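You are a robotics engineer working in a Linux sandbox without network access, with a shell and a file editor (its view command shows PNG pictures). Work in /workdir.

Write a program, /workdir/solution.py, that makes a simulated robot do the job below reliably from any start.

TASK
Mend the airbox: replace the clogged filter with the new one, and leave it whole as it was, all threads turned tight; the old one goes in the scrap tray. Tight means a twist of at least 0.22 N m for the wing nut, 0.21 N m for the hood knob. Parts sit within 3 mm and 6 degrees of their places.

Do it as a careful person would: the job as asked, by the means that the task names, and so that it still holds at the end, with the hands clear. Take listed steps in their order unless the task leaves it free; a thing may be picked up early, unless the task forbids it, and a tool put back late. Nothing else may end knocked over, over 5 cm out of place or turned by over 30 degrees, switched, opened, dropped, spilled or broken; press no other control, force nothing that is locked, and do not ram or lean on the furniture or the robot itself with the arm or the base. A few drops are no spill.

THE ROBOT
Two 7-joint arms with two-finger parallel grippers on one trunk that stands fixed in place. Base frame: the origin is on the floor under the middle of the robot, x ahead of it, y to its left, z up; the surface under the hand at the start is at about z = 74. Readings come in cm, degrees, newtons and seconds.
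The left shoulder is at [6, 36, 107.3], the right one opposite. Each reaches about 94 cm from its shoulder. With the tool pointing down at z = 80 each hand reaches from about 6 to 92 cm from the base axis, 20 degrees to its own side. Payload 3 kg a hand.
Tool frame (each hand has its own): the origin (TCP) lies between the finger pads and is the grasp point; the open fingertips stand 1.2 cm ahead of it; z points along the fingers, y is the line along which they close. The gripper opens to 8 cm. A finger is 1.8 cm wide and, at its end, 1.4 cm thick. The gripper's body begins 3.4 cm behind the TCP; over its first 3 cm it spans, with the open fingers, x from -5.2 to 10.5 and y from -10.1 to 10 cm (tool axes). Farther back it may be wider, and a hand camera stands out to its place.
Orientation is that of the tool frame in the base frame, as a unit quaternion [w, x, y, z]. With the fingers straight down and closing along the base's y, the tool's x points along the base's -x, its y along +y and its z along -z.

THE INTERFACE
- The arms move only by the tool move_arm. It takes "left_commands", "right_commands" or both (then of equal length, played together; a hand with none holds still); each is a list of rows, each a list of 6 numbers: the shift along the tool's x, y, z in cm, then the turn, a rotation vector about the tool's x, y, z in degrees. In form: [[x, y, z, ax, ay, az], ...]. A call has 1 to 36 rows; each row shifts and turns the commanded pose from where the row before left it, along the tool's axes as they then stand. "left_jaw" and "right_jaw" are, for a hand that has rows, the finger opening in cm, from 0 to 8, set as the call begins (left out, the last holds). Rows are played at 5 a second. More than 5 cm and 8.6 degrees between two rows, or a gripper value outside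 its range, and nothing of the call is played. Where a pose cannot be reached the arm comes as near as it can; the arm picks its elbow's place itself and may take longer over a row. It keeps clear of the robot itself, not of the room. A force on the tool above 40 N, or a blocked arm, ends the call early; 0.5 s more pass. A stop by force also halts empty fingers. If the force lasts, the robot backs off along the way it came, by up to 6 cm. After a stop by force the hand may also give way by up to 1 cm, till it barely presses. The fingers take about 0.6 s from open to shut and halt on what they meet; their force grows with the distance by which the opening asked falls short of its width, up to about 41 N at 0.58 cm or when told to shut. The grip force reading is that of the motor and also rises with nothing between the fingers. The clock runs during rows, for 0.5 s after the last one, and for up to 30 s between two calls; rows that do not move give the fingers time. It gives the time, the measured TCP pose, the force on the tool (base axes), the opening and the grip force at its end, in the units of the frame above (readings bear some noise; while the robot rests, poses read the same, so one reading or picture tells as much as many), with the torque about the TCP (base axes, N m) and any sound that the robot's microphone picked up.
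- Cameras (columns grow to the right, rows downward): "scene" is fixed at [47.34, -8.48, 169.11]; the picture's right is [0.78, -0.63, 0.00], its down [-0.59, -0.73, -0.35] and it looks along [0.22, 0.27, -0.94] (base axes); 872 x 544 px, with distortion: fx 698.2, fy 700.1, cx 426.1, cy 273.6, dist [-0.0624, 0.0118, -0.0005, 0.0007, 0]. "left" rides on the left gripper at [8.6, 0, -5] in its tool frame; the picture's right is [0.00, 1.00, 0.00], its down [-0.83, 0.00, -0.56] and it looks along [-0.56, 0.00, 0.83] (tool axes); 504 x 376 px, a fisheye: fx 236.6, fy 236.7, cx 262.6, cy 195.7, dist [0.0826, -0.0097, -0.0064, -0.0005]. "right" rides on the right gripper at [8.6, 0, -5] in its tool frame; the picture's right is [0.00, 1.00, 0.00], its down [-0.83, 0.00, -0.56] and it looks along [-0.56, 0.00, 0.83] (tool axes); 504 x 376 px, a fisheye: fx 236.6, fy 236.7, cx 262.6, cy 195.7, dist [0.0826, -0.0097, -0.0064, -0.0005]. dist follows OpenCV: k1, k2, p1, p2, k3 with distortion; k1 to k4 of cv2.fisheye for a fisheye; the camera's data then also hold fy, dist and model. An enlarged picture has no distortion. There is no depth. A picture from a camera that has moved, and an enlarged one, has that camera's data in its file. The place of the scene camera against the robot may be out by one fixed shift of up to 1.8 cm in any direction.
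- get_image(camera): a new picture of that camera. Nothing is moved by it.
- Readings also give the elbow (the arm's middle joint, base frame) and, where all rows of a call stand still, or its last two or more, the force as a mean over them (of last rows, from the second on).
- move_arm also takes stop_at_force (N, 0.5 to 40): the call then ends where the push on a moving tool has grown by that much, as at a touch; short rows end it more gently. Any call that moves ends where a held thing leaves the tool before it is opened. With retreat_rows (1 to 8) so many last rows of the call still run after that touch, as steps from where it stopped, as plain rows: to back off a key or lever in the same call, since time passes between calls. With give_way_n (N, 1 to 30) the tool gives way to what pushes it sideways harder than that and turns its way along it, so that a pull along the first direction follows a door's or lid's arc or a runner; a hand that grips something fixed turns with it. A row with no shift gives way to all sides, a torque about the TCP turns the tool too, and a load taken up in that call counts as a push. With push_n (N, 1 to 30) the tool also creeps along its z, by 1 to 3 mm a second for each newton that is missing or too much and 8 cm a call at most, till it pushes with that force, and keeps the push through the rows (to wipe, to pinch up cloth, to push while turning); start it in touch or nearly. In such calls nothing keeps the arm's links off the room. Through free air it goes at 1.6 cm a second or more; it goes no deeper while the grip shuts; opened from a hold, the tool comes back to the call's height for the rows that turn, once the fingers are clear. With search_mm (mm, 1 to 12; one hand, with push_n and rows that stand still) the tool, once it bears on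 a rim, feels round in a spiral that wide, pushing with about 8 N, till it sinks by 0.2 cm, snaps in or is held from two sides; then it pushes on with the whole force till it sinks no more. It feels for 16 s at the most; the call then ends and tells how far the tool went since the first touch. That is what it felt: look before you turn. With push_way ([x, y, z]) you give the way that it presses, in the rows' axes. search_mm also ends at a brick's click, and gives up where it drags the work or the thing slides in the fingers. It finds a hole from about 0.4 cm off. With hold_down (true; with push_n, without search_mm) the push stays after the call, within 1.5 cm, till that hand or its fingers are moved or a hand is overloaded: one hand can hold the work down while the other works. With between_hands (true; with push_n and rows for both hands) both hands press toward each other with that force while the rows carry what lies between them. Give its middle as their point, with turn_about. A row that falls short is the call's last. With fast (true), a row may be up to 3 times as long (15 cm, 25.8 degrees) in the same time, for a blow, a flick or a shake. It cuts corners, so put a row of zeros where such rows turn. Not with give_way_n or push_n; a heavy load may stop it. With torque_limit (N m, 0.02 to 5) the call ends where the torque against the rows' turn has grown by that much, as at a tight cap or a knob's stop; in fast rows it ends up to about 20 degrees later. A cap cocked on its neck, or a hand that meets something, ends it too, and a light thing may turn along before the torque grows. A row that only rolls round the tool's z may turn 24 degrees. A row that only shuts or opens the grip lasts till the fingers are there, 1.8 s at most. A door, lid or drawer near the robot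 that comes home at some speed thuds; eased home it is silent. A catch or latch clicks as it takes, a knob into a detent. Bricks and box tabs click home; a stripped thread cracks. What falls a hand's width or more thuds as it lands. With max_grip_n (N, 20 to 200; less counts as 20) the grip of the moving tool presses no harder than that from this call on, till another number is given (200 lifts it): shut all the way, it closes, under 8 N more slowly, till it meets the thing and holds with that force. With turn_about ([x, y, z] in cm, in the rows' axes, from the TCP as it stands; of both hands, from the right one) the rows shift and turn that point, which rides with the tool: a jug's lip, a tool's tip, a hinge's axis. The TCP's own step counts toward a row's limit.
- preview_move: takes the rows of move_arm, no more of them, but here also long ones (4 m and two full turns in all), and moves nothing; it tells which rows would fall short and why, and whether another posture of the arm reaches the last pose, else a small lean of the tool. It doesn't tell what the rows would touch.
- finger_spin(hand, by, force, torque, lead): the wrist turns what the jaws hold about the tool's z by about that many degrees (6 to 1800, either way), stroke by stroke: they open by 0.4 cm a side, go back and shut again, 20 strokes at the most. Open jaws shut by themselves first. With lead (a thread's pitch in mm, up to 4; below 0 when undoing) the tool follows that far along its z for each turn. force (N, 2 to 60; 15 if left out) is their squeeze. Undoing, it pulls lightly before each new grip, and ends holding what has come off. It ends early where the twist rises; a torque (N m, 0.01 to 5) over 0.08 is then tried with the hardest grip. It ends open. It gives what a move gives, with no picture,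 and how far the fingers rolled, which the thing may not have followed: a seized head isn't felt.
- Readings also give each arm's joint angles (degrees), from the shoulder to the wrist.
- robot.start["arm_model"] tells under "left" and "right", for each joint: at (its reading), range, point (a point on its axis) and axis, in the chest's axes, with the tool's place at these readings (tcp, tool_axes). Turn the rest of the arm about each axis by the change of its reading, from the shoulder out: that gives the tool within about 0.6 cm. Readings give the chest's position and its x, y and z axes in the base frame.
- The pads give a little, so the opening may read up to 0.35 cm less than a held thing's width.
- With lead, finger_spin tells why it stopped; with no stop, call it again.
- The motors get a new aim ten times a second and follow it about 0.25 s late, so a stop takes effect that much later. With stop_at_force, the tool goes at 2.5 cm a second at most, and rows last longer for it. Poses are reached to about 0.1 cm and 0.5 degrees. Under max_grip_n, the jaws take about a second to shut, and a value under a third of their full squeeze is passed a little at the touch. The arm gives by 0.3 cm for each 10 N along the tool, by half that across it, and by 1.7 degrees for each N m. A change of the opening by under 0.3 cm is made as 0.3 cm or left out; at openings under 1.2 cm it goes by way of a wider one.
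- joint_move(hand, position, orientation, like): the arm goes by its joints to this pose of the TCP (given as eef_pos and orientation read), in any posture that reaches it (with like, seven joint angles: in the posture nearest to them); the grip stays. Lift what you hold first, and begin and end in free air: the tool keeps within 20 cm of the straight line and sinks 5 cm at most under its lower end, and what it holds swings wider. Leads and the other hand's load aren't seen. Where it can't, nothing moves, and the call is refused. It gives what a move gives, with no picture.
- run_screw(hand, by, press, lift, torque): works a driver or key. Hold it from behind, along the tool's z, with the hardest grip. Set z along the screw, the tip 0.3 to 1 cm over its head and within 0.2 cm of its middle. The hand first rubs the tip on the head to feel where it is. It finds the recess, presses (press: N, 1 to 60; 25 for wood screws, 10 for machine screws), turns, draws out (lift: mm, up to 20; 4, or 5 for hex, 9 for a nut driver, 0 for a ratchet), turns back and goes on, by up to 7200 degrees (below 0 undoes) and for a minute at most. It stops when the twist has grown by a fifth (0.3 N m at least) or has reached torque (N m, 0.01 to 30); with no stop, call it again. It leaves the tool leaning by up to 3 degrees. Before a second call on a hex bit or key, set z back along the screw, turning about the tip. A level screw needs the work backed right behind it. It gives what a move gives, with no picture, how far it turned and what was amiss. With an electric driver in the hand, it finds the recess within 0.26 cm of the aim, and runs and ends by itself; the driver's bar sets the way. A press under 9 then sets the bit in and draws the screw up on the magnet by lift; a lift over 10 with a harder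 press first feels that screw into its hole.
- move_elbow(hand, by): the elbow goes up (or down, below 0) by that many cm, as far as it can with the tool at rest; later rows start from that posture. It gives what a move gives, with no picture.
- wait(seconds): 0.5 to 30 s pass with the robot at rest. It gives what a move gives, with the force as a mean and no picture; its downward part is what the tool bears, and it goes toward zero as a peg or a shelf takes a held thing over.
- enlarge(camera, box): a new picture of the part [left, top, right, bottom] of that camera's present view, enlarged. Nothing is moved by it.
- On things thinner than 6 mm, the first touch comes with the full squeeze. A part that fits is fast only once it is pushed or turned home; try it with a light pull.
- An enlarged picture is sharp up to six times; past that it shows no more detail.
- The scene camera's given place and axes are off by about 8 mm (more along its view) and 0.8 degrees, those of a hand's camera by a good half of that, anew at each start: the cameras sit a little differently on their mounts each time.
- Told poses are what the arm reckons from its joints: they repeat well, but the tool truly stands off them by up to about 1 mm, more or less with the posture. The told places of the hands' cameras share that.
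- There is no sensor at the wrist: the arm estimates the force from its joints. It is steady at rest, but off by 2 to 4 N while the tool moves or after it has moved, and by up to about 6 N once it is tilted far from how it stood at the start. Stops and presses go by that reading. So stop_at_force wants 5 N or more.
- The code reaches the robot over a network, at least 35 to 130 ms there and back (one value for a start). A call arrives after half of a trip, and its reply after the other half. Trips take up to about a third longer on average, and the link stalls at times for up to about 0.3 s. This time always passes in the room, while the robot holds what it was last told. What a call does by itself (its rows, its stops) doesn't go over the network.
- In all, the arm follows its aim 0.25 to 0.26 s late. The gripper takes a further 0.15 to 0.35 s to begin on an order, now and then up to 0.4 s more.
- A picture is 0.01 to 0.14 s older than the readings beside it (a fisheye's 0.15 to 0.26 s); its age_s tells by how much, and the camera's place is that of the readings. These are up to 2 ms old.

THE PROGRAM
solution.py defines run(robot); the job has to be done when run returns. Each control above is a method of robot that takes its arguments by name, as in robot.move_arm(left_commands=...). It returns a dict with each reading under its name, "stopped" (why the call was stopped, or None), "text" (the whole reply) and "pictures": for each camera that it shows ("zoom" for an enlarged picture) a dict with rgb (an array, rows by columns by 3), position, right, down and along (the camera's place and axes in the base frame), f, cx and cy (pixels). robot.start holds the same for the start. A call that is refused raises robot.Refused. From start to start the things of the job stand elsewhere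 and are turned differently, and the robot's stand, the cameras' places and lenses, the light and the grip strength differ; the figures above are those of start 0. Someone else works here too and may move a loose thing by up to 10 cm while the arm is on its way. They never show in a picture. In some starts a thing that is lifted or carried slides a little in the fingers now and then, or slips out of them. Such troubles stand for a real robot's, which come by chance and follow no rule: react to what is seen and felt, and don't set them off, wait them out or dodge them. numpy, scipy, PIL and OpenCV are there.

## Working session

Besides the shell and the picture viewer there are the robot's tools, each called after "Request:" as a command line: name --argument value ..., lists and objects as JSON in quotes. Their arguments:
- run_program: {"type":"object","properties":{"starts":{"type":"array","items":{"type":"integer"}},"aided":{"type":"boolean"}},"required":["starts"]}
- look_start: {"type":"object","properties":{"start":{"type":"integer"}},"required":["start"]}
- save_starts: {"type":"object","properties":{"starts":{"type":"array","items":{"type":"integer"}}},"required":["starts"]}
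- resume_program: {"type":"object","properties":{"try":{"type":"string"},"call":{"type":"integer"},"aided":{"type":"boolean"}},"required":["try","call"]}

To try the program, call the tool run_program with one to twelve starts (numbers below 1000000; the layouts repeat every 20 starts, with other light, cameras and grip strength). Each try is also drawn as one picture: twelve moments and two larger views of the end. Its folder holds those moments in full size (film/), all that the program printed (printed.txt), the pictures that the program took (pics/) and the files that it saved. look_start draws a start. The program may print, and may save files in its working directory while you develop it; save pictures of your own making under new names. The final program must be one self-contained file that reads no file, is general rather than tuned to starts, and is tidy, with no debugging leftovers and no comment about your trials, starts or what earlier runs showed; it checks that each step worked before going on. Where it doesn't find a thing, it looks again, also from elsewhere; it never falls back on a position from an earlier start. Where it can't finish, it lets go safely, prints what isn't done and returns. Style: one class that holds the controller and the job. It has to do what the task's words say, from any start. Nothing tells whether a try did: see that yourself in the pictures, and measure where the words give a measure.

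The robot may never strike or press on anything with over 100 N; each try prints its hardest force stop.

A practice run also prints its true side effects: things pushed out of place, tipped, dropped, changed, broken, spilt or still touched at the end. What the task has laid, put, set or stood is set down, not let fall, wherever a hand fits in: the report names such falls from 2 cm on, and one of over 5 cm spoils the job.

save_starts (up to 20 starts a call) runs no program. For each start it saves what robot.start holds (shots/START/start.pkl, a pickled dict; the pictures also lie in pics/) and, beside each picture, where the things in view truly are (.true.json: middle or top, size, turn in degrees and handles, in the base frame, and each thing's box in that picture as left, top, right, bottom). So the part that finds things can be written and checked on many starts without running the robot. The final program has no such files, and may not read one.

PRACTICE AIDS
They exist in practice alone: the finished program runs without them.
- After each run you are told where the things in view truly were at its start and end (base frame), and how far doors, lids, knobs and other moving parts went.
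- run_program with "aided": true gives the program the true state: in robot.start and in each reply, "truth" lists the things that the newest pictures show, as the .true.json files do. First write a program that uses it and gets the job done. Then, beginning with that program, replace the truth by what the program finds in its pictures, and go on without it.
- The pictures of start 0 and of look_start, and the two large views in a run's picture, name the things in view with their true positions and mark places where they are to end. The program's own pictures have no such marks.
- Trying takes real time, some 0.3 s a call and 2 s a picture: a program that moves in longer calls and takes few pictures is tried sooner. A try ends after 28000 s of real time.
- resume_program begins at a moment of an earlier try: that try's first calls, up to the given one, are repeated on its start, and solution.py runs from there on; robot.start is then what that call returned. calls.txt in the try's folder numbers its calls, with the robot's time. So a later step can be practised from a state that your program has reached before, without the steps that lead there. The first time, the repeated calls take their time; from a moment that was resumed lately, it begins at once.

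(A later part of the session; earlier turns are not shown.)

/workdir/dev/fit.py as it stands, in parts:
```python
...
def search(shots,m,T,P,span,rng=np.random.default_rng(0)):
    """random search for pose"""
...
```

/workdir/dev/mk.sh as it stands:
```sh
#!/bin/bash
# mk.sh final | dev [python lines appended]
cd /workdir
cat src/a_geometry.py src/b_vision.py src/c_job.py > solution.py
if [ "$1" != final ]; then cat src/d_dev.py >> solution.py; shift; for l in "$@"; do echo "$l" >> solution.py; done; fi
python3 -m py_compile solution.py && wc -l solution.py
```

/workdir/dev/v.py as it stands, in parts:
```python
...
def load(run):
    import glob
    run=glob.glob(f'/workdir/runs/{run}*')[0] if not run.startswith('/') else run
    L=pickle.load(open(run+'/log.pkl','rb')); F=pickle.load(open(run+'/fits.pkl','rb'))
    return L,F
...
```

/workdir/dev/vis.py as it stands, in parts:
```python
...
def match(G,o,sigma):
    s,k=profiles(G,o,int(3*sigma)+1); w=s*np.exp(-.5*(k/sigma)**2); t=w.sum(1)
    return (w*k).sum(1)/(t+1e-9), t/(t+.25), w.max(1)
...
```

```bash
cd /workdir; cat src/d_dev.py; cat dev/h1.py; cat dev/ed.py; cat dev/drops.py; cat dev/pl.py; cat dev/mc.py; cat dev/show.py; cat dev/v.py; ls runs | tail -20
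```

```text
# ---- development wrapper ----
import pickle, time, os, sys, traceback
np.set_printoptions(precision=2, suppress=True, linewidth=220)
TN={'hood':'red airbox hood','retaining plate':'filter retaining plate','old filter':'clogged filter'}
LOGF=open('dev.txt','w'); MOVF=open('moves.txt','w')
def say(*a):
    print(*a,file=LOGF,flush=True)
_fit=fit
FITS=[]
def fit(shots,shape,guesses,spread,others,pivot=None):
    m,p=_fit(shots,shape,guesses,spread,others,pivot)
    name=[k for k,v in globals().items() if v is shape and k.isupper()][0]
    FITS.append(dict(shots=[s.i for s in shots],shape=name,guesses=guesses,spread=spread,pivot=pivot,match=m,pose=p,
        others=[([k for k,v in globals().items() if v is s and k.isupper()][0],T) for s,T in others],caller=sys._getframe(1).f_code.co_name))
    say('      fit#%d'%(len(FITS)-1),FITS[-1]['caller'],name,FITS[-1]['shots'],'m %.2f'%m,p[:3,3],'yaw %.1f tilt %.1f'%(yaw_of(p),tilt_of(p)))
    return m,p
class Dev(AirboxJob):
    def __init__(s,robot):
        s.truth={}; s.log=[]; s.n=0; s.depth=0; s.t0=time.time()
        if RESUME:
            d=pickle.load(open(RESUME,'rb')); s.__dict__.update(d); s.robot=robot; s.log=[]; s.readings=robot.start if 'left_eef_pos' in robot.start else s.readings
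            for t in s.things: t.shape=globals()[t.shape]
            ref=AirboxJob.__new__(AirboxJob); ref.make_hand=lambda *a:None; AirboxJob.__init__(ref,robot)
            if not hasattr(s,'nest'): s.nest=ref.nest; s.nest.pose=s.board@frame(yaw=90); s.things.insert(1,s.nest); s.failed_tools=[]
            for t,r in zip(s.things,ref.things): t.__dict__.update({k:v for k,v in vars(r).items() if k!='pose'})
        else: super().__init__(robot); s.stepno=0
        s.skip=s.stepno; s.stepno=0
    def call(s,control,**kw):
        s.n+=1
        try: r=super().call(control,**kw)
        except s.robot.Refused as e: say('      REFUSED',control,str(e)[:200]); raise
        for t in r.get('truth',[]) or []:
            if 'centre' in t: s.truth[t['name']]=t
        if control=='move_elbow': print(s.n,'ELBOW',kw['hand'],r[kw['hand']+'_elbow'],r['t'],file=MOVF,flush=True)
        if r.get('stopped'): say('      stop:',r['stopped'][:90])
        if 'sound' in str(r.get('text')) or 'thud' in str(r.get('text')) or 'crack' in str(r.get('text')): say('      TEXT',[l for l in r['text'].split('\n') if 'sound' in l or 'thud' in l or 'crack' in l])
        return r
    def keep(s,pic,**kw):
        pic=dict(pic); pic['png']=cv2.imencode('.jpg',pic.pop('rgb'),[1,97,cv2.IMWRITE_JPEG_SAMPLING_FACTOR,cv2.IMWRITE_JPEG_SAMPLING_FACTOR_444])[1]
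        s.log.append(dict(pic=pic,truth=dict(s.truth),tag=sys._getframe(2).f_code.co_name+'<'+sys._getframe(3).f_code.co_name,**kw)); return len(s.log)-1
    def zoom(s,hand,c,r):
        sh=super().zoom(hand,c,r); sh.i=s.keep(sh.picture,camera=sh.camera,hand=hand.name,tool=s.measured(hand),w=s.reading(hand,'grip_width'),err=hand.camera_error); return sh
    def picture(s,cam):
        p=super().picture(cam); h=[h for h in s.hands if h.name==cam]
        s.keep(p,hand=cam,board=s.board,things={t.name:t.pose for t in s.things},**(dict(camera=camera_pose(p)@h[0].camera_error,tool=s.measured(h[0]),w=s.reading(h[0],'grip_width')) if h else {})); return p
    def err(s,thing,pose=None):
        t=s.truth.get(TN.get(thing.name,thing.name)); pose=thing.pose if pose is None else pose
        if not t or pose is None: return ''
        hh=apply(pose,np.array([0,0,t['size'][2]/2]))
        return 'err %s yaw %.0f tilt %.0f/%d'%(hh-t['centre'],wrap(yaw_of(pose)-t['yaw']-(90 if thing is s.nut else 0),thing.period),tilt_of(pose),t['tilt'])
    def stamp(s): return '[%d %.0fs %.0fr]'%(s.n,s.readings['t'],time.time()-s.t0)
    def snapshot(s,name):
        shapes=[t.shape for t in s.things]
        for t in s.things: t.shape=[k for k,v in globals().items() if v is t.shape and k.isupper()][0]
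        pickle.dump({k:v for k,v in s.__dict__.items() if k not in('robot','log','t0')},open('state_%s.pkl'%name,'wb'))
        for t,sh in zip(s.things,shapes): t.shape=sh
    def persist(s,words,step,*a):
        if s.stepno<s.skip: s.stepno+=1; return
        if s.stepno>=STOP: raise RuntimeError('dev stop')
        def once(*a):
            s.snapshot('%04d'%s.n); say(s.stamp(),'STEP',s.stepno,words)
            try: return step(*a)
            except InterruptedError as e: say(s.stamp(),'  !!',e); raise
            finally: s.save()
        super().persist(words,once,*a); s.stepno+=1
    def save(s): pickle.dump(s.log,open('log.pkl','wb')); pickle.dump(FITS,open('fits.pkl','wb'))
    def find(s,t):
        r=super().find(t); say('   found',t.name,t.pose[:3,3]-s.board[:3,3],s.err(t)); return r
    def survey(s):
        r=super().survey(); say('   survey',s.base.pose[:3,3],yaw_of(s.base.pose),s.err(s.hood),*[offset(np.eye(4),h.camera_error) for h in s.hands]); return r
    def feel_hood_top(s,h,p):
        z=super().feel_hood_top(h,p); say('   touch',z,'guess',p[2,3]+7.9,s.reading(h,'wrist_force')); return z
    def plan(s,part,places):
        t=time.time(); h,g=super().plan(part,places); say('   plan',h.name,g.kind,'w%.2f'%g.width,s.aim_for(h,part.pose@g.pose),'%.1fs'%(time.time()-t)); return h,g
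    def swing(s,h,tool,short=0,like=None):
        r=super().swing(h,tool,short,like); say('   swing',h.name,r,'z',tool[:3,2],'x',tool[:3,0],np.round(s.reading(h,'joint angles')).astype(int),np.round(s.reading(h,'elbow')),'e',offset(tool@frame((0,0,-short)),s.measured(h))); return r
    def hand_over(s,h):
        say('   HANDOVER',h.name); return super().hand_over(h)
    def grip(s,h,part,w):
        e=s.measured(h)[:3,3]-h.aim[:3]
        s.ws=[]
        try: super().grip(h,part,w)
        finally: say('   grip',h.name,part.name,h.aim,'e',e,'w',s.ws,'h %.2f'%s.height(part))
    def set_jaws(s,h,o):
        w=super().set_jaws(h,o); s.ws=getattr(s,'ws',[])[-1:]+[w]; return w
    def lower(s,h,goal):
        a=super().lower(h,goal); say('   lower',h.load.name,'short %.2f'%(h.aim[2]-a[2]),'xy',h.aim[:2]-a[:2]); return a
    def locate_base(s,h,shots):
        super().locate_base(h,shots); say('   base',h.name,s.base.pose[:3,3]-s.board[:3,3],s.err(s.base))
    def check_hold(s,h):
        before=h.grasp.pose; super().check_hold(h); say('   hold',h.load.name,'change',offset(np.eye(4),inv(h.grasp.pose)@before),s.err(h.load,s.held(h)))
    def release(s,h):
        say('   release',h.load.name,h.aim,s.held(h)[:3,3]-s.base.pose[:3,3],'F',s.reading(h,'wrist_force')); super().release(h)
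    def move(s,h,aim,**kw):
        a=h.aim
        try: return super().move(h,aim,**kw)
        finally: print(s.n,h.name,sys._getframe(1).f_code.co_name,bool(h.load),'d',aim-a,'e',s.measured(h)[:3,3]-h.aim[:3],offset(h.ordered,s.measured(h))[3:],'stop' if s.readings['stopped'] else '',s.reading(h,'wrist_force'),np.round(s.reading(h,'joint angles')).astype(int),np.round(s.reading(h,'elbow')),h.aim,file=MOVF,flush=True)
    def twist(s,h,yaw,**kw):
        r=super().twist(h,yaw,**kw); say('      twist %.0f'%r,'Tz',s.reading(h,'torque')[2],'F',s.reading(h,'wrist_force'),'w',s.reading(h,'grip_width')); return r
RESUME=None; STOP=99
def run(robot):
    d=Dev(robot)
    try: d.run()
    except Exception: say(traceback.format_exc()); raise
    finally: say(d.stamp(),'END'); d.save()
# practice: let parts go on purpose
P_DROP=0.6
class Drop(Dev):
    def persist(s,words,step,*a):
        if not hasattr(s,'rng'): s.rng=np.random.default_rng(int(s.robot.start['pictures']['scene']['rgb'].sum())+SALT)
        s.drop=None
        if s.stepno>=s.skip and s.rng.random()<P_DROP: s.drop=(s.rng.choice(['lift','travel','travel']),s.rng.uniform(0.1,1))
        super().persist(words,step,*a)
    def move(s,h,aim,**kw):
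        who=sys._getframe(1).f_code.co_name
        if h.load and s.drop and who==s.drop[0] and norm((aim-h.aim)[:3])>2:
            f=s.drop[1]; s.drop=None
            super().move(h,h.aim+f*(aim-h.aim),**kw)
            say(s.stamp(),'  DROP',h.load.name,who,'%.2f'%f,s.held(h)[:3,3]-s.board[:3,3])
            s.set_jaws(h,h.grasp.opening); s.check_load(h,'left the tool')
        return super().move(h,aim,**kw)
SALT=0
def run(robot):
    d=Drop(robot)
    try: d.run()
    except Exception: say(traceback.format_exc()); raise
    finally: say(d.stamp(),'END'); d.save()
def sub(path,*pairs):
    s=open('/workdir/src/'+path).read()
    for a,b in zip(pairs[::2],pairs[1::2]):
        assert s.count(a)==1,(s.count(a),a)
        s=s.replace(a,b)
    open('/workdir/src/'+path,'w').write(s)
import re,glob,sys
for d in sorted(glob.glob('/workdir/runs/%s_start*'%sys.argv[1])):
    L=open(d+'/dev.txt').read().split('\n'); i=0
    idx=[i for i,l in enumerate(L) if 'slipped out' in l]
    for k,i in enumerate(idx):
        step=re.search(r'STEP (\d+)',L[i+1]); 
        if not step: continue
        drop=[l for l in L[max(0,i-4):i] if 'DROP' in l]
        out=[]; m=None; nf=0; end='..'
        for l in L[i+1:]:
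            s=re.search(r'STEP (\d+)',l)
            if s and s[1]!=step[1]: end='OK'; break
            if 'slipped out' in l: end='slip'; break
            if 'END' in l: end='END'
            if 'recognise' in l: m=re.search(r'm (\S+)',l)[1]; nf+=1
            if 'found' in l and 'tray' not in l and '!!' not in l and len(out)<9:
                p=[round(float(x)) for x in re.search(r'\[([^\]]*)\]',l)[1].split()]; e=re.search(r'err \[([^\]]*)\].*tilt (\S+)',l)
                out.append('F%d(%s m%s %s)'%(nf,','.join(map(str,p)),m,e[2] if e else '')); nf=0
            if 'plan' in l and len(out)<9 and 'usual' not in l: out.append(l.split()[2][0]+l.split()[3][1:4])
            if 'HANDOVER' in l and len(out)<9: out.append('HO')
            if '!!' in l and len(out)<9: out.append('!'+' '.join(l.split('!!')[1].split()[1:4]))
        dd=re.search(r'DROP (.*) (\w+) \S+ \[([^\]]*)\]',drop[0]) if drop else None
        print(d[-2:],end,(dd[1][-6:],dd[2][0],[round(float(x)) for x in dd[3].split()]) if dd else 'REAL'+L[i].split('!!')[1][4:14],' '.join(out[:-1] if end=='OK' and len(out)>1 else out))
# offline planner: job=load_state(path)
import sys,pickle,time,glob
exec(open('/workdir/src/a_geometry.py').read()+open('/workdir/src/b_vision.py').read()+open('/workdir/src/c_job.py').read())
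np.set_printoptions(precision=2, suppress=True, linewidth=200)
class R: start=None
def load_state(path):
    d=pickle.load(open(path,'rb')); s=AirboxJob.__new__(AirboxJob); s.__dict__.update(d)
    for t in s.things: t.shape=globals()[t.shape]
    ref=AirboxJob.__new__(AirboxJob); ref.make_hand=lambda *a:None; AirboxJob.__init__(ref,R)
    if not hasattr(s,'nest'): s.nest=ref.nest; s.nest.pose=s.board@frame(yaw=90); s.things.insert(1,s.nest); s.failed_tools=[]
    for t,r in zip(s.things,ref.things): t.__dict__.update({k:v for k,v in vars(r).items() if k!='pose'})
    return s
exec(open('/workdir/dev/pl.py').read())
import re
seed=int(sys.argv[1]); names=sys.argv[2].split(','); N=int(sys.argv[3])
rng=np.random.default_rng(seed)
STEPS={'knob':(3,13),'hood':(4,12),'nut':(5,10),'plate':(6,9),'old':(7,),'new':(8,)}
states={}
for r in (22,25,27,28,29,32):
    for l in open(f'/workdir/runs/030_start{r}/dev.txt'):
        m=re.match(r'\[(\d+) .*STEP (\d+)',l)
        if m: states.setdefault((r,int(m[2])),f'/workdir/runs/030_start{r}/state_{int(m[1]):04d}.pkl')
out=[]
for name in names:
  for i in range(N):
    r=rng.choice((22,25,27,28,29,32)); st=rng.choice(STEPS[name]); s=load_state(states[r,st]); part=getattr(s,name)
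    rests=[p for p in resting_poses(part.shape) if not(name=='hood' and 120<tilt_of(p)<170)]; rest=rests[i%len(rests)]
    while True:
        x,y=rng.uniform(-18,8),rng.uniform(-28,28)
        pose=s.board@frame((x,y,0),rng.uniform(0,360))@rest
        P=apply(pose,part.shape.points)
        bad=False
        for t in s.standing(part):
            H=ConvexHull(apply(t.pose,t.shape.hull)) if t is not s.base else ConvexHull(apply(t.pose,t.shape.hull[t.shape.hull[:,2]<5]))
            if ((P@H.equations[:,:3].T+H.equations[:,3]).max(1)<0).any(): bad=True
        if not bad: break
    part.pose=pose; t=time.time()
    places=s.free_places(part) if st<7 else s.tray_places(part) if st==7 else s.seat_places(part)
    try:
        h,g=s.plan(part,places); res='usual' if g.kind=='usual' else 'rough' if g.kind=='rough' else 'direct' if s.best_place(h,part,g,s.free_places(part))[0]<np.inf else 'pass' if s.best_second(g,s.second_grasps(part))[1] else 'relay'
        res+=' %s w%.1f lean %.0f'%(h.name,g.width,s.aim_for(h,pose@g.pose)[4])
    except InterruptedError:
        n=sum(s.effort(h,part,g,pose)<np.inf for g in s.grasps(part,pose) for h in s.hands); res='NONE takeable=%d'%n
    print(name,'tilt %.0f'%tilt_of(pose),res,'| r',r,'st',st,'board',s.board[:2,3].round(),'at %.0f %.0f yaw %.0f'%(x,y,yaw_of(pose)),'%.1fs'%(time.time()-t),flush=True)
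exec(open('/workdir/dev/v.py').read())
# show.py COLS W run id id ... run id ...
items=[]
for a in sys.argv[3:]:
    if '_' in a: items.append((a,[]))
    else: items[-1][1].append(a if a[0]=='p' else int(a))
show(items,int(sys.argv[1]),int(sys.argv[2]))
import sys; sys.path.insert(0,'/workdir/dev')
exec(open('/workdir/src/a_geometry.py').read()+open('/workdir/src/b_vision.py').read())
import lg, time, pickle
np.set_printoptions(precision=2, suppress=True, linewidth=200)
SH={'hood knob':KNOB,'red airbox hood':HOOD,'wing nut':NUT,'filter retaining plate':PLATE,'clogged filter':FILTER,'new filter':FILTER,'airbox base':BASE,'scrap tray':TRAY}
def true_pose(t): return frame([*t['centre'][:2],t['foot_top_z'][0]],t['yaw']+(90 if t['name']=='wing nut' else 0))
def draw(shot,bodies,others=(),scale=1):
    im=cv2.resize(shot.picture['rgb'],None,fx=scale,fy=scale,interpolation=cv2.INTER_CUBIC)
    for m,T in bodies:
        o=outline(shot,m,T,others,6)
        for u,r in zip(o.pixels,o.weights): cv2.circle(im,tuple(np.round(((u+.5)*scale-.5)*16).astype(int)),16,(0,0,255) if r==1 else (255,0,255),-1,cv2.LINE_AA,4)
    return im
def load(run):
    import glob
    run=glob.glob(f'/workdir/runs/{run}*')[0] if not run.startswith('/') else run
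    L=pickle.load(open(run+'/log.pkl','rb')); F=pickle.load(open(run+'/fits.pkl','rb'))
    return L,F
def shot_of(e):
    pic=dict(e['pic']); pic['rgb']=cv2.imdecode(pic['png'],1)
    scr=[(FINGER,e['tool']@frame(yaw=t)@frame((0,e['w']/2,0))) for t in (0,180)] if 'tool' in e else []
    return make_shot(pic,e.get('camera',camera_pose(pic)),scr)
def oth(f): return [(globals()[k],T) for k,T in f['others']]
def show(items,cols=4,w=400):
    ims=[];lab=[]
    for run,ids in items:
        L,F=load(run)
        for i in ids:
            if isinstance(i,str): e=L[int(i[1:])]; ims.append(cv2.imdecode(e['pic']['png'],1)); lab.append(i+' '+e['tag']); continue
            f=F[i]
            for k in f['shots']:
                ims.append(draw(shot_of(L[k]),[(globals()[f['shape']],f['pose'])],oth(f))); lab.append('%s #%d %.2f'%(run,i,f['match']))
    lg.sheet(ims,cols,w,lab)
030_start25
030_start27
030_start28
030_start29
030_start32
030_start33
031_start21
032_start21
033_start41
033_start42
033_start43
033_start44
033_start45
033_start46
033_start47
033_start48
033_start49
033_start50
033_start51
033_start52
```

```bash
cd /workdir; dev/mk.sh final; python3 dev/drops.py 033 | cut -c1-200; cat dev/lg.py | head -30
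```

```text
1356 solution.py
41 slip ('ng nut', 'l', [0, 0, 13]) F2(0,0,10 m0.79 0/0)
41 OK REAL wing nut  !left arm did F2(0,0,10 m0.83 0/0)
41 OK ('filter', 'l', [5, -20, 6]) F2(6,-20,0 m0.90 0/0) !new filter is F5(4,-27,0 m0.89 0/0)
41 OK (' plate', 'l', [-12, 20, 3]) F2(-12,19,0 m0.68 0/0)
41 END ('ng nut', 't', [-8, 7, 14]) F3(-5,-2,1 m0.80 90/90) r3.7 HO
42 END ('d knob', 't', [-3, 0, 14]) !hood knob was !hood knob was !hood knob was !hood knob was !hood knob was !hood knob was !hood knob was !hood knob was
43 OK ('d knob', 't', [-3, 0, 14]) F9(-7,0,0 m0.92 0/180)
43 OK ('hood', 't', [-4, 6, 14]) F3(-14,16,8 m0.66 179/180) p5.7 HO
43 slip ('ng nut', 'l', [0, 0, 12]) F2(0,0,11 m0.83 0/0)
43 OK REAL wing nut  F2(0,0,11 m0.79 0/0)
43 OK (' plate', 't', [-7, 11, 14]) F2(-7,11,0 m0.82 0/0)
43 OK ('filter', 'l', [0, 0, 9]) F4(0,0,4 m0.82 0/0)
43 OK ('ng nut', 't', [0, 0, 14]) F2(0,0,10 m0.82 0/0)
43 slip REAL hood knob F2(-12,0,0 m0.93 0/180) p3.1 !hood knob is F15(-16,-5,0 m0.93 0/180) p3.1 F2(-12,3,0 m0.93 0/180) p3.1 F2(-11,3,0 m0.89 0/180) p3.1
43 END REAL hood knob F2(-12,3,0 m0.93 0/180) p3.1 F2(-11,3,0 m0.91 0/180) p3.1
44 OK ('hood', 't', [-2, -3, 14]) F22(-13,-6,0 m0.42 0/180)
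44 OK ('ng nut', 't', [-9, 10, 14]) F2(-9,10,0 m0.86 0/0)
44 OK ('filter', 'l', [0, 0, 8]) F4(0,0,4 m0.81 0/0)
44 END ('filter', 't', [1, -1, 14]) F3(17,-5,1 m0.82 90/90) !hand can take F1(17,-5,1 m0.84 90/90) !hand can take F1(17,-5,1 m0.88 90/90) !hand can take F1(17,-5,1 m0.84 90/90) !hand can take F1(17,-5
45 OK ('d knob', 't', [-9, 0, 14]) F2(-9,0,0 m0.83 0/0)
45 OK ('hood', 't', [-11, -20, 14]) F2(-11,-20,0 m0.89 0/0)
45 END ('ng nut', 't', [-2, 2, 14]) F2(-2,2,0 m0.42 0/132) !hand can take F3(-5,7,1 m0.82 133/132) r2.3 HO
46 OK ('d knob', 't', [-2, 0, 14]) F23(-2,0,12 m0.84 0/0)
46 OK ('ng nut', 't', [-7, -4, 14]) F2(-7,-4,0 m0.83 0/0)
46 OK ('filter', 't', [0, 0, 14]) F2(0,0,4 m0.86 0/0)
46 END ('ng nut', 'l', [-7, -4, 1]) F2(-7,-4,0 m0.82 0/0) r1.5 HO
47 OK ('d knob', 't', [-8, 0, 14]) F2(-8,0,0 m0.92 0/0)
47 OK ('hood', 't', [-3, -5, 14]) F5(-15,-19,0 m0.47 0/180)
47 slip ('ng nut', 'l', [0, 0, 14]) F2(0,0,10 m0.77 0/0)
47 OK REAL wing nut  F2(0,0,10 m0.83 0/0)
47 OK (' plate', 't', [-5, 9, 14]) F2(-5,9,0 m0.78 0/0)
47 END ('filter', 'l', [4, -26, 11]) !right arm did !right arm did !right arm did !right arm did !right arm did !right arm did !right arm did !right arm did !right arm did
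48 OK ('hood', 't', [-5, 8, 14]) F2(-5,8,0 m0.86 0/0)
48 OK ('filter', 'l', [0, 0, 7]) F4(0,0,4 m0.82 0/0)
48 OK ('filter', 't', [-3, -11, 14]) F2(-3,-11,0 m0.83 0/0)
48 END ('hood', 't', [-4, 3, 14]) F3(-12,12,3 m0.69 86/90) p0.5 !fingers did not F1(-11,11,3 m0.65 91/90) p0.5 !fingers did not F1(-10,11,3 m0.58 90/90) p0.5 !fingers did not
49 OK ('hood', 't', [-8, 13, 14]) F2(-8,13,0 m0.88 0/0)
49 END ('ng nut', 't', [-2, -2, 14]) F3(-13,4,1 m0.60 89/90) r2.2 HO
50 OK ('d knob', 't', [-1, 0, 14]) F1(-1,0,12 m0.52 3/15)
50 OK ('hood', 'l', [0, 0, 7]) F2(0,0,4 m0.88 0/0)
50 OK ('ng nut', 't', [-5, 4, 14]) F2(-5,4,0 m0.83 0/0)
50 OK (' plate', 't', [-3, 3, 14]) F11(-12,9,0 m0.70 0/0)
50 END ('filter', 't', [1, 8, 14]) F5(3,8,2 m0.75 90/90) p4.6 HO F3(-11,23,2 m0.77 90/90) p4.6 HO
51 OK ('hood', 't', [-5, 9, 14]) F3(-12,5,3 m0.85 90/90) p0.5 HO
51 slip ('ng nut', 'l', [0, 0, 14]) F2(0,0,10 m0.78 0/0)
51 OK REAL wing nut  F2(0,0,10 m0.76 0/0)
51 OK ('filter', 'l', [0, 0, 8]) F3(0,0,5 m0.74 6/6)
51 OK ('filter', 't', [0, -2, 14]) F1(0,1,5 m0.84 6/6)
51 OK ('d knob', 't', [-1, 0, 14]) F38(-1,0,12 m0.61 25/15) !hand touched something F1(-1,0,12 m0.72 21/16) F36(1,-1,12 m0.76 15/15)
52 OK (' plate', 'l', [0, 0, 13]) F2(0,0,8 m0.81 0/0)
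52 OK REAL old filte F4(0,0,4 m0.88 0/0)
52 slip REAL new filte F2(-4,-21,0 m0.89 0/0)
52 OK ('filter', 't', [-2, -13, 14]) F2(-2,-13,0 m0.87 0/0)
52 OK (' plate', 't', [-3, -4, 14]) F10(-12,-7,0 m0.76 9/9) p3.9 F2(0,-18,0 m0.79 0/0)
52 END ('hood', 't', [-1, 1, 14]) !hood was not !hood was not !hood was not !hood was not !hood was not !hood was not !hood was not !hood was not !hood was not
import pickle, cv2, numpy as np, sys
def load(run):
    L=pickle.load(open(f'/workdir/runs/{run}/log.pkl','rb'))
    for i,e in enumerate(L):
        e['i']=i; e['pic']['rgb']=cv2.imdecode(e['pic']['png'],1)
        for k in('position','right','down','along'): e['pic'][k]=np.array(e['pic'][k],float)
    return L
def sheet(ims,cols,w=None,labels=None,out='/tmp/m.png'):
    w=w or max(i.shape[1] for i in ims)
    ims=[cv2.resize(i,(w,int(i.shape[0]*w/i.shape[1])),interpolation=cv2.INTER_AREA if i.shape[1]>w else cv2.INTER_CUBIC) for i in ims]
    H=max(i.shape[0] for i in ims); M=np.zeros((H*((len(ims)+cols-1)//cols),w*min(cols,len(ims)),3),np.uint8)
    for k,i in enumerate(ims):
        if i.ndim==2: i=np.dstack([i]*3)
        i=np.ascontiguousarray(i)
        if labels: cv2.putText(i,str(labels[k]),(3,14),0,.45,(255,255,0),1)
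        M[H*(k//cols):H*(k//cols)+i.shape[0],w*(k%cols):w*(k%cols+1)]=i
    cv2.imwrite(out,M[...,::-1])
if __name__=='__main__':
    L=load(sys.argv[1])
    if len(sys.argv)==2:
        last=None
        for e in L:
            if e['tag']!=last: print(e['i'],e['tag'],end=' | ')
            last=e['tag']
    else:
        idx=[int(a) for a in sys.argv[4:]]
        sheet([L[i]['pic']['rgb'] for i in idx],int(sys.argv[2]),int(sys.argv[3]) or None,['%d %s'%(i,L[i]['tag']) for i in idx])
```

Request:
run_program --starts '[60,66]'

```text
start 60: the program ran to its end; ended at 1605 s after 789 calls; force stops 0; side effects: none; picture: runs/034_start60/film.png
truly, at the start (base frame, cm): new filter middle [59.2, -7.3, 77.7], turned -41.0 degrees; red airbox hood middle [65.0, 10.0, 83.5], turned -90.0 degrees; hood knob middle [65.0, 10.0, 88.4], turned -90.0 degrees; scrap tray top [67.5, 31.5, 75.8], turned -90.0 degrees; scrap tray middle [67.5, 31.5, 76.8], turned -90.0 degrees; airbox base middle [65.0, 10.0, 81.9], turned -90.0 degrees; airbox board middle [60.5, 10.0, 75.2], turned -90.0 degrees
truly, at the end (base frame, cm): new filter middle [65.0, 9.9, 81.9], turned -90.0 degrees; red airbox hood middle [65.0, 9.9, 83.5], turned -90.0 degrees; hood knob middle [65.0, 10.0, 88.4], turned -116.0 degrees; clogged filter middle [67.5, 31.6, 78.1], turned -91.0 degrees; scrap tray top [67.5, 31.5, 75.8], turned -90.0 degrees; scrap tray middle [67.5, 31.5, 76.8], turned -90.0 degrees; spark plug packet middle [58.0, -62.5, 75.0], turned -6.0 degrees
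Done: the airbox has its new filter and is closed tight; the old filter is in the tray.

start 66: the program ran to its end; ended at 1626 s after 802 calls; force stops 0; side effects: none; picture: runs/034_start66/film.png
truly, at the start (base frame, cm): new filter middle [69.8, -25.5, 77.7], turned -80.0 degrees; red airbox hood middle [70.0, -10.0, 83.5], turned -90.0 degrees; hood knob middle [70.0, -10.0, 88.4], turned -90.0 degrees; scrap tray top [72.5, 11.5, 75.8], turned -90.0 degrees; airbox base middle [70.0, -10.0, 81.9], turned -90.0 degrees; airbox board middle [65.5, -10.0, 75.2], turned -90.0 degrees
truly, at the end (base frame, cm): new filter middle [69.8, -25.5, 77.7], turned -80.0 degrees; filter retaining plate middle [72.9, 12.2, 76.6], turned 0.0 degrees; red airbox hood middle [58.3, -24.8, 79.3], turned 180.0 degrees; wing nut middle [69.9, -35.0, 76.1], turned -179.0 degrees; hood knob middle [58.8, -9.2, 76.3], turned 52.0 degrees; clogged filter middle [58.6, -14.8, 77.7], turned -60.0 degrees; scrap tray top [72.5, 11.5, 75.8], turned -90.0 degrees
Trying again to take off the retaining plate: the retaining plate slipped out of the fingers.
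Trying again to put the old filter in the tray: the old filter slipped out of the fingers.
Trying again to put the old filter in the tray: the old filter is no longer where it was.
Stopped: could not put the old filter in the tray. Not done: put the old filter in the tray, fit the new filter, fit the retaining plate, fit the wing nut, tighten the wing nut, fit the hood, fit the hood knob, tighten the hood knob, check that the old filter is still in the tray
```

View /workdir/runs/034_start66/film.png

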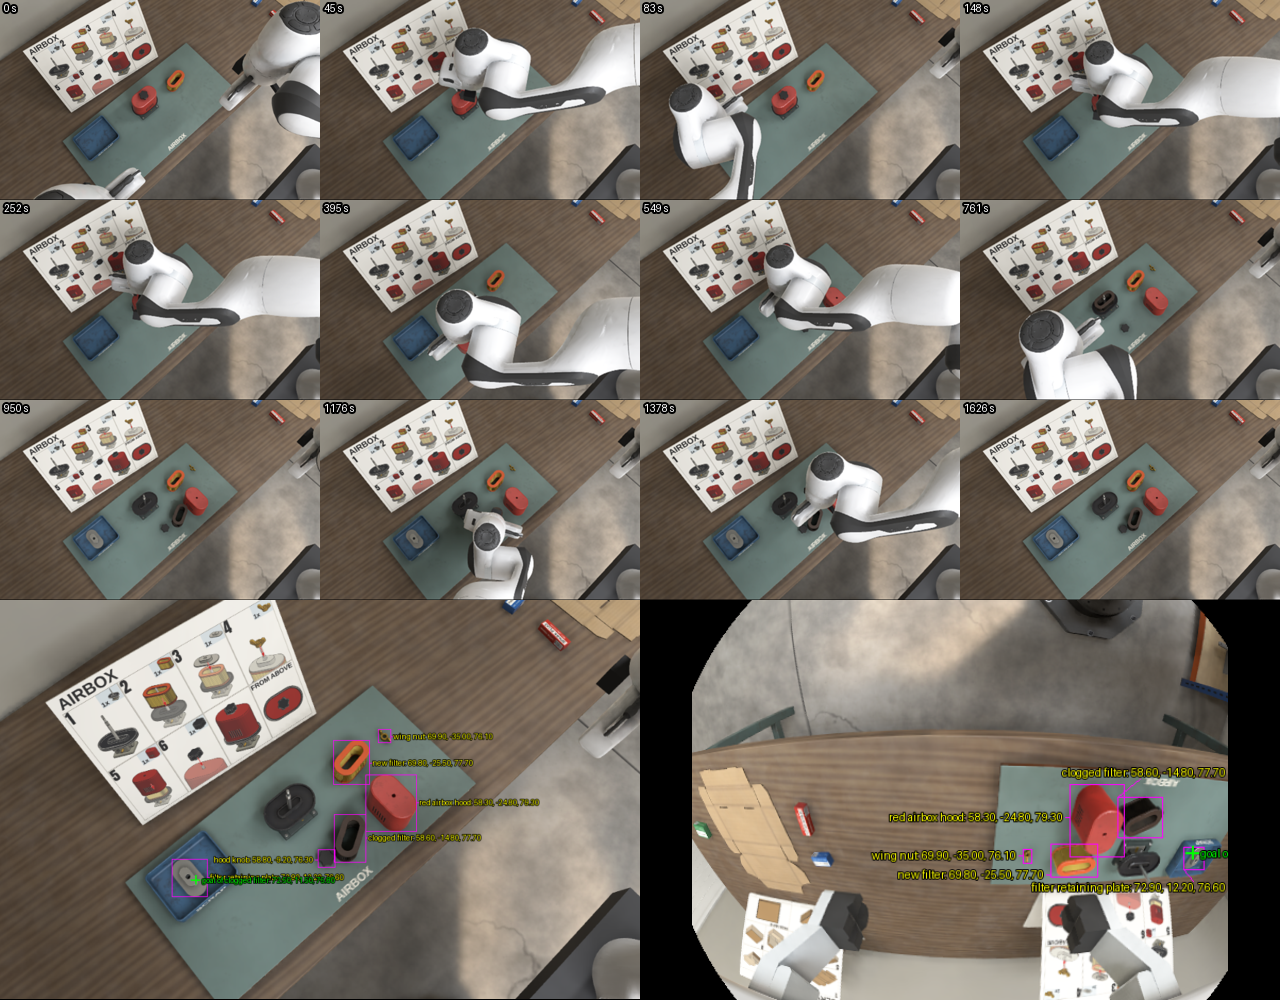

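```bash
cd /workdir; ls runs/034_start66 runs/034_start66/pics | head -20; wc -l runs/034_start66/calls.txt; grep -n "left the tool" runs/034_start66/calls.txt | cut -c1-250; sed -n 1,3p runs/034_start66/calls.txt | cut -c1-250
```

```text
runs/034_start66:
calls.txt
film
film.png
pics
printed.txt
solution.py

runs/034_start66/pics:
000_left.json
000_left.png
000_right.json
000_right.png
000_scene.json
000_scene.png
002_scene.json
002_scene.png
007_zoom.json
007_zoom.png
010_zoom.json
802 runs/034_start66/calls.txt
1 1.1 s wait
2 1.2 s get_image
3 2.8 s move_arm
```

```bash
cd /workdir; python3 - <<'E'
import re,glob,collections,numpy as np
D=collections.defaultdict(list)
for d in sorted(glob.glob('runs/03[0-3]_start*')):
    try: L=open(d+'/dev.txt').read().split('\n')
    except: continue
    last=None
    for l in L:
        if 'recognise' in l: last=(float(re.search(r' m (\S+)',l)[1]))
        m=re.match(r'\s+found (\D+?) \[([^\]]*)\] err \[([^\]]*)\].*tilt (\d+)/(\d+)',l)
        if m:
            p=np.array(m[2].split(),float); e=np.array(m[3].split(),float)
            if np.linalg.norm(e)<0.4 and abs(int(m[4])-int(m[5]))<4: D[m[1],'air' if p[2]>3.5 else 'gnd'].append(last)
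for k,v in sorted(D.items()): print(k,len(v),np.percentile(v,[0,3,10,50]).round(2))
E
cat runs/033_start51/printed.txt | tail -3; ls runs/033_start51
grep -n "left arm did\|right arm did" runs/03[0-3]*/dev.txt | cut -c1-170 | awk -F: '{c[$1]++; if(c[$1]<3) print}'
```

```text
('hood', 'air') 29 [0.66 0.79 0.82 0.85]
('hood', 'gnd') 44 [0.55 0.61 0.85 0.89]
('hood knob', 'air') 63 [0.76 0.78 0.81 0.87]
('hood knob', 'gnd') 25 [0.82 0.83 0.83 0.88]
('new filter', 'air') 14 [0.84 0.84 0.85 0.89]
('new filter', 'gnd') 49 [0.73 0.77 0.82 0.87]
('old filter', 'air') 21 [0.74 0.75 0.76 0.8 ]
('old filter', 'gnd') 24 [0.75 0.76 0.78 0.87]
('retaining plate', 'air') 30 [0.71 0.73 0.74 0.78]
('retaining plate', 'gnd') 32 [0.65 0.66 0.67 0.74]
('scrap tray', 'gnd') 64 [0.68 0.76 0.78 0.82]
('wing nut', 'air') 74 [0.69 0.74 0.76 0.8 ]
('wing nut', 'gnd') 42 [0.6  0.71 0.74 0.82]
Trying again to fit the hood knob: the hood knob slipped out of the fingers.
Trying again to fit the hood knob: the hand touched something on its way in.
Done: the airbox has its new filter and is closed tight; the old filter is in the tray.
calls.txt
dev.txt
film
film.png
fits.pkl
log.pkl
moves.txt
pics
printed.txt
solution.py
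state_0000.pkl
state_0043.pkl
state_0058.pkl
state_0070.pkl
state_0118.pkl
state_0153.pkl
state_0160.pkl
state_0178.pkl
state_0232.pkl
state_0240.pkl
state_0302.pkl
state_0335.pkl
state_0347.pkl
state_0388.pkl
state_0395.pkl
state_0415.pkl
state_0422.pkl
state_0447.pkl
state_0479.pkl
state_0494.pkl
state_0518.pkl
state_0551.pkl
state_0560.pkl
state_0581.pkl
state_0588.pkl
state_0608.pkl
state_0615.pkl
state_0686.pkl
state_0714.pkl
state_0721.pkl
state_0737.pkl
state_0834.pkl
state_0881.pkl
state_0986.pkl
state_0993.pkl
state_1050.pkl
runs/033_start41/dev.txt:165:[301 634s 596r]   !! the left arm did not get through (stopped in row 12 (left hand): the arm was blocked (forearm on something outside); the
runs/033_start41/dev.txt:236:[429 881s 814r]   !! the left arm did not get through (stopped in row 7 (left hand): the arm was blocked (forearm on something outside); the 
runs/033_start47/dev.txt:241:[443 895s 837r]   !! the right arm did not get through (it fell short)
runs/033_start47/dev.txt:243:[444 896s 838r]   !! the right arm did not get through (it fell short)
```

```bash
cd /workdir; awk '$1>=296 && $1<=303' runs/033_start41/moves.txt | cut -c1-260; awk '$1>=426 && $1<=430' runs/033_start41/moves.txt | cut -c1-260; echo; awk '$1>=436 && $1<=444' runs/033_start47/moves.txt | cut -c1-260; python3 - <<'E'
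import pickle
s=pickle.load(open('/workdir/shots/0/start.pkl','rb'))
import numpy as np
for j in s['arm_model']['left']['joints'] if 'joints' in s['arm_model']['left'] else []: print(j)
print({k:v for k,v in s['arm_model']['left'].items() if k!='joints'})
E
```

```text
298 left move False d [  0.     0.     0.05 195.18   0.     0.  ] e [-0.02 -0.01 -0.04] [-0.28  0.16  0.08]  [-1.6, 1.7, 0.4] [ 74  34 -30 106  23  46  62] [ 16.  14. 129.] [ 50.06 -10.18  87.42  30.68   0.     0.  ]
299 left move False d [0.   0.   3.43 0.   0.   0.  ] e [-0.06  0.04 -0.04] [-0.28  0.16  0.08]  [-1.6, 1.5, -0.6] [ 75  31 -32 106  21  49  64] [ 16.  16. 131.] [ 50.06 -10.18  90.85  30.68   0.     0.  ]
300 ELBOW left [17.2, 17.02, 131.41] 630.4
301 left move False d [ -8.06  47.11  17.15 -30.68   0.     0.  ] e [0. 0. 0.] [-0.  0. -0.] stop [-1.8, 0.3, 0.6] [ 53 -23 -32 147 -15  54  43] [  6.  43. 139.] [ 44.48  21.21 102.22   9.76  -0.14   0.33]
302 ELBOW left [4.69, 40.8, 139.59] 635.3
303 left move False d [-2.48 15.72  5.78 -9.76  0.14 -0.33] e [-0.06  0.01  0.  ] [ 0.35 -0.12 -0.  ]  [-2.4, -0.2, 1.1] [ 30 -39 -28 150 -19  67  15] [ -4.  46. 136.] [ 42.    36.93 108.     0.     0.     0.  ]
426 left move False d [ 0.  0.  0. 90.  0.  0.] e [ 0.03  0.08 -0.04] [0.11 0.12 0.  ]  [0.1, 0.9, -0.3] [ 68  11 -40 131  11  41  20] [ 15.  27. 137.] [52.58 11.33 92.95  0.    0.    0.  ]
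429 left move False d [-10.58  25.6   15.05   0.     0.     0.  ] e [0. 0. 0.] [0. 0. 0.] stop [-0.7, -1.6, 1.2] [ 53 -19 -37 146 -15  50  27] [  7.  42. 139.] [ 47.14  24.37 100.33  -0.46  -0.11   0.  ]
430 ELBOW left [6.4, 39.01, 139.81] 882.5

436 right move False d [ 1.78  0.38 -3.9   0.    0.    0.  ] e [-0.03  0.09 -0.02] [0.14 0.03 0.27]  [-1.4, 0.4, 1.5] [  20   25   -7  132  139    3 -136] [ 26. -30. 133.] [ 52.36 -31.46  79.11  12.06 -25.    -0.  ]
437 right move False d [0. 0. 0. 0. 0. 0.] e [ 0.02 -0.04 -0.01] [-0.09  0.03 -0.26]  [-0.9, 0.7, 1.2] [  19   25   -6  132  138    3 -135] [ 26. -30. 133.] [ 52.36 -31.46  79.11  12.06 -25.    -0.  ]
439 right move True d [ 0.    0.   10.63  0.    0.    0.  ] e [ 0.06 -0.14  0.  ] [-0.07  0.03 -0.15]  [-1.2, 0.0, -1.1] [ -44   18   61  135  121  -18 -126] [ 21. -40. 136.] [ 52.36 -31.46  89.74  12.06 -25.    -0.  ]
442 right move False d [0.   0.   1.34 0.   0.   0.  ] e [ 0.01 -0.05  0.04] [-0.07  0.03 -0.15]  [-1.0, 0.8, 1.1] [ -48   18   65  134  127  -20 -133] [ 20. -41. 136.] [ 52.36 -31.46  91.08  12.06 -25.    -0.  ]
443 right move False d [ 1.22  0.2   1.83 32.94 25.    0.  ] e [0. 0. 0.] [ 0.  0. -0.]  [-0.1, 0.6, 0.7] [ -30   22   40  117  164  -33 -188] [ 24. -40. 134.] [ 52.86 -31.5   91.91  26.35 -14.71  -0.14]
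444 right move False d [ 0.73  0.24  1.   18.65 14.71  0.14] e [0. 0. 0.] [ 0. -0.  0.]  [-0.3, 0.8, 0.5] [ -30   22   40  117  164  -33 -188] [ 24. -40. 134.] [ 52.85 -31.5   91.89  26.24 -14.72  -0.13]
{'at': [0.09, -14.16, 0.19, 123.31, 0.09, 70.87, 0.24], 'range': [[-164.0, 164.0], [-99.0, 99.0], [-164.0, 164.0], [6.0, 174.0], [-164.0, 164.0], [-33.0, 179.0], [-209.0, 119.0]], 'point': [[6.0, 36.0, 0.0], [6.0, 36.0, 0.0], [-1.73, 36.01, 30.64], [6.27, 35.97, 32.66], [45.25, 35.79, 27.86], [45.25, 35.79, 27.86], [54.05, 35.74, 17.16]], 'axis': [[0.0, 0.0, -1.0], [0.0016, 1.0, 0.0], [0.2447, -0.0004, -0.9696], [0.0048, 1.0, 0.0008], [-0.9447, 0.0043, 0.3279], [0.0043, 1.0, -0.0007], [0.0002, 0.0007, 1.0]], 'slides': [False, False, False, False, False, False, False], 'tcp': [54.04, 35.74, 7.16], 'tool_axes': [[-1.0, 0.0001, 0.0002], [0.0001, 1.0, -0.0007], [-0.0002, -0.0007, -1.0]]}
```

```bash
cd /workdir; python3 - <<'E'
import pickle,glob,json,numpy as np
for k in range(20):
    try: s=pickle.load(open(f'/workdir/shots/{k}/start.pkl','rb'))
    except Exception as e: print(k,'-'); continue
    T={}
    for f in glob.glob(f'/workdir/shots/{k}/pics/*.true.json'):
        d=json.load(open(f)); d=d if isinstance(d,list) else d.get('things',d)
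        for t in d:
            if 'centre' in t: T[t['name']]=t
    print(k,T['red airbox hood']['centre'][:2],T.get('new filter',{}).get('centre',[0,0])[:2],'L',np.round(s['left_eef_pos']),np.round(s['left_joint angles']).astype(int),'R',np.round(s['right_eef_pos']),np.round(s['right_joint angles']).astype(int))
E
```

```text
0 [65.0, 10.0] [59.2, -7.3] L [ 54.  36. 114.] [  0 -14   0 123   0  71   0] R [ 50. -13. 106.] [ 22  -7   6 129   1  58  27]
1 [50.0, -10.0] [55.6, -30.3] L [ 61.  16. 111.] [ 13   6   7 106  -1  68  20] R [ 54. -34. 115.] [  2 -14   0 122   0  72   3]
2 [70.0, -5.0] [64.6, -25.8] L [ 52.  23. 114.] [  7 -14   8 124   2  70  14] R [ 51. -32. 115.] [  1 -19   4 127   2  72   4]
3 [70.0, 5.0] [69.5, -8.9] L [ 51.  33. 107.] [  0 -16   4 136   1  59   3] R [ 60. -13. 110.] [ 18   6   5 107  -1  67  23]
4 [70.0, 5.0] [77.3, -7.9] L [ 54.  35. 109.] [  0 -12   0 129   0  63   1] R [ 52. -23. 112.] [  9 -13   7 126   2  68  15]
5 [60.0, -10.0] [65.3, -22.0] L [ 63.  22. 112.] [  9   5   5 105   0  70  14] R [ 46. -24. 107.] [  8 -22   7 141   3  61  14]
6 [70.0, -10.0] [69.8, -25.5] L [ 54.  17. 106.] [ 17  -4   5 125   0  59  21] R [ 45. -32. 105.] [  1 -26   5 149   2  58   4]
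7 [50.0, -5.0] [53.6, -31.2] L [ 54.  15. 110.] [ 18  -5   5 120   0  66  23] R [ 51. -29. 107.] [  5 -15   5 136   1  59   8]
8 [70.0, -10.0] [65.8, -28.0] L [ 61.  12. 109.] [ 19   8   5 105  -1  66  24] R [ 49. -26. 113.] [  7 -20   6 131   2  69  12]
9 [50.0, -5.0] [45.7, -24.7] L [ 58.  21. 111.] [  9  -2   7 115   0  67  15] R [ 57. -29. 109.] [  4  -6   3 122   0  64   7]
10 [60.0, 10.0] [68.5, -7.7] L [ 53.  34. 112.] [  1 -16   2 128   0  68   2] R [ 57. -13. 114.] [ 20   0   4 108   0  72  24]
11 [65.0, -5.0] [64.4, -26.3] L [ 60.  27. 114.] [  7  -2   2 111   0  72  10] R [ 48. -20. 105.] [ 12 -16   9 138   3  57  19]
12 [70.0, 5.0] [66.5, -15.0] L [ 57.  37. 113.] [ -1  -8   0 119   0  68  -1] R [ 56. -18. 114.] [ 14  -6   6 115   1  71  19]
13 [70.0, 0.0] [71.9, -23.2] L [ 59.  27. 107.] [  8  -2   2 120   0  61  10] R [ 63. -25. 113.] [  7   4   5 105   0  71  12]
14 [60.0, 10.0] [57.3, -6.4] L [ 55.  36. 107.] [  0 -10   0 131   0  59   0] R [ 41.  -6. 107.] [ 31 -16   9 136   3  59  38]
15 [65.0, 5.0] [69.4, -7.9] L [ 60.  26. 111.] [  8  -1   2 114   0  67  11] R [ 55. -15. 114.] [ 18  -5   5 114   0  71  23]
16 [65.0, 0.0] [60.0, -15.2] L [ 61.  33. 107.] [  4   0   0 118   0  62   4] R [ 48. -24. 105.] [  7 -18   8 141   3  57  13]
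17 [55.0, 5.0] [63.6, -21.1] L [ 47.  24. 108.] [  7 -21   8 139   3  62  13] R [ 56. -15. 113.] [ 18  -4   5 114   0  70  23]
18 [55.0, 5.0] [56.0, -10.7] L [ 44.  27. 112.] [  6 -30   7 140   4  70  10] R [ 50. -15. 114.] [ 18 -13   7 123   2  70  24]
19 [50.0, -10.0] [59.0, -20.8] L [ 33.   5. 114.] [ 42 -26   6 135   3  71  47] R [ 57. -29. 112.] [  4  -8   4 120   0  68   7]
```

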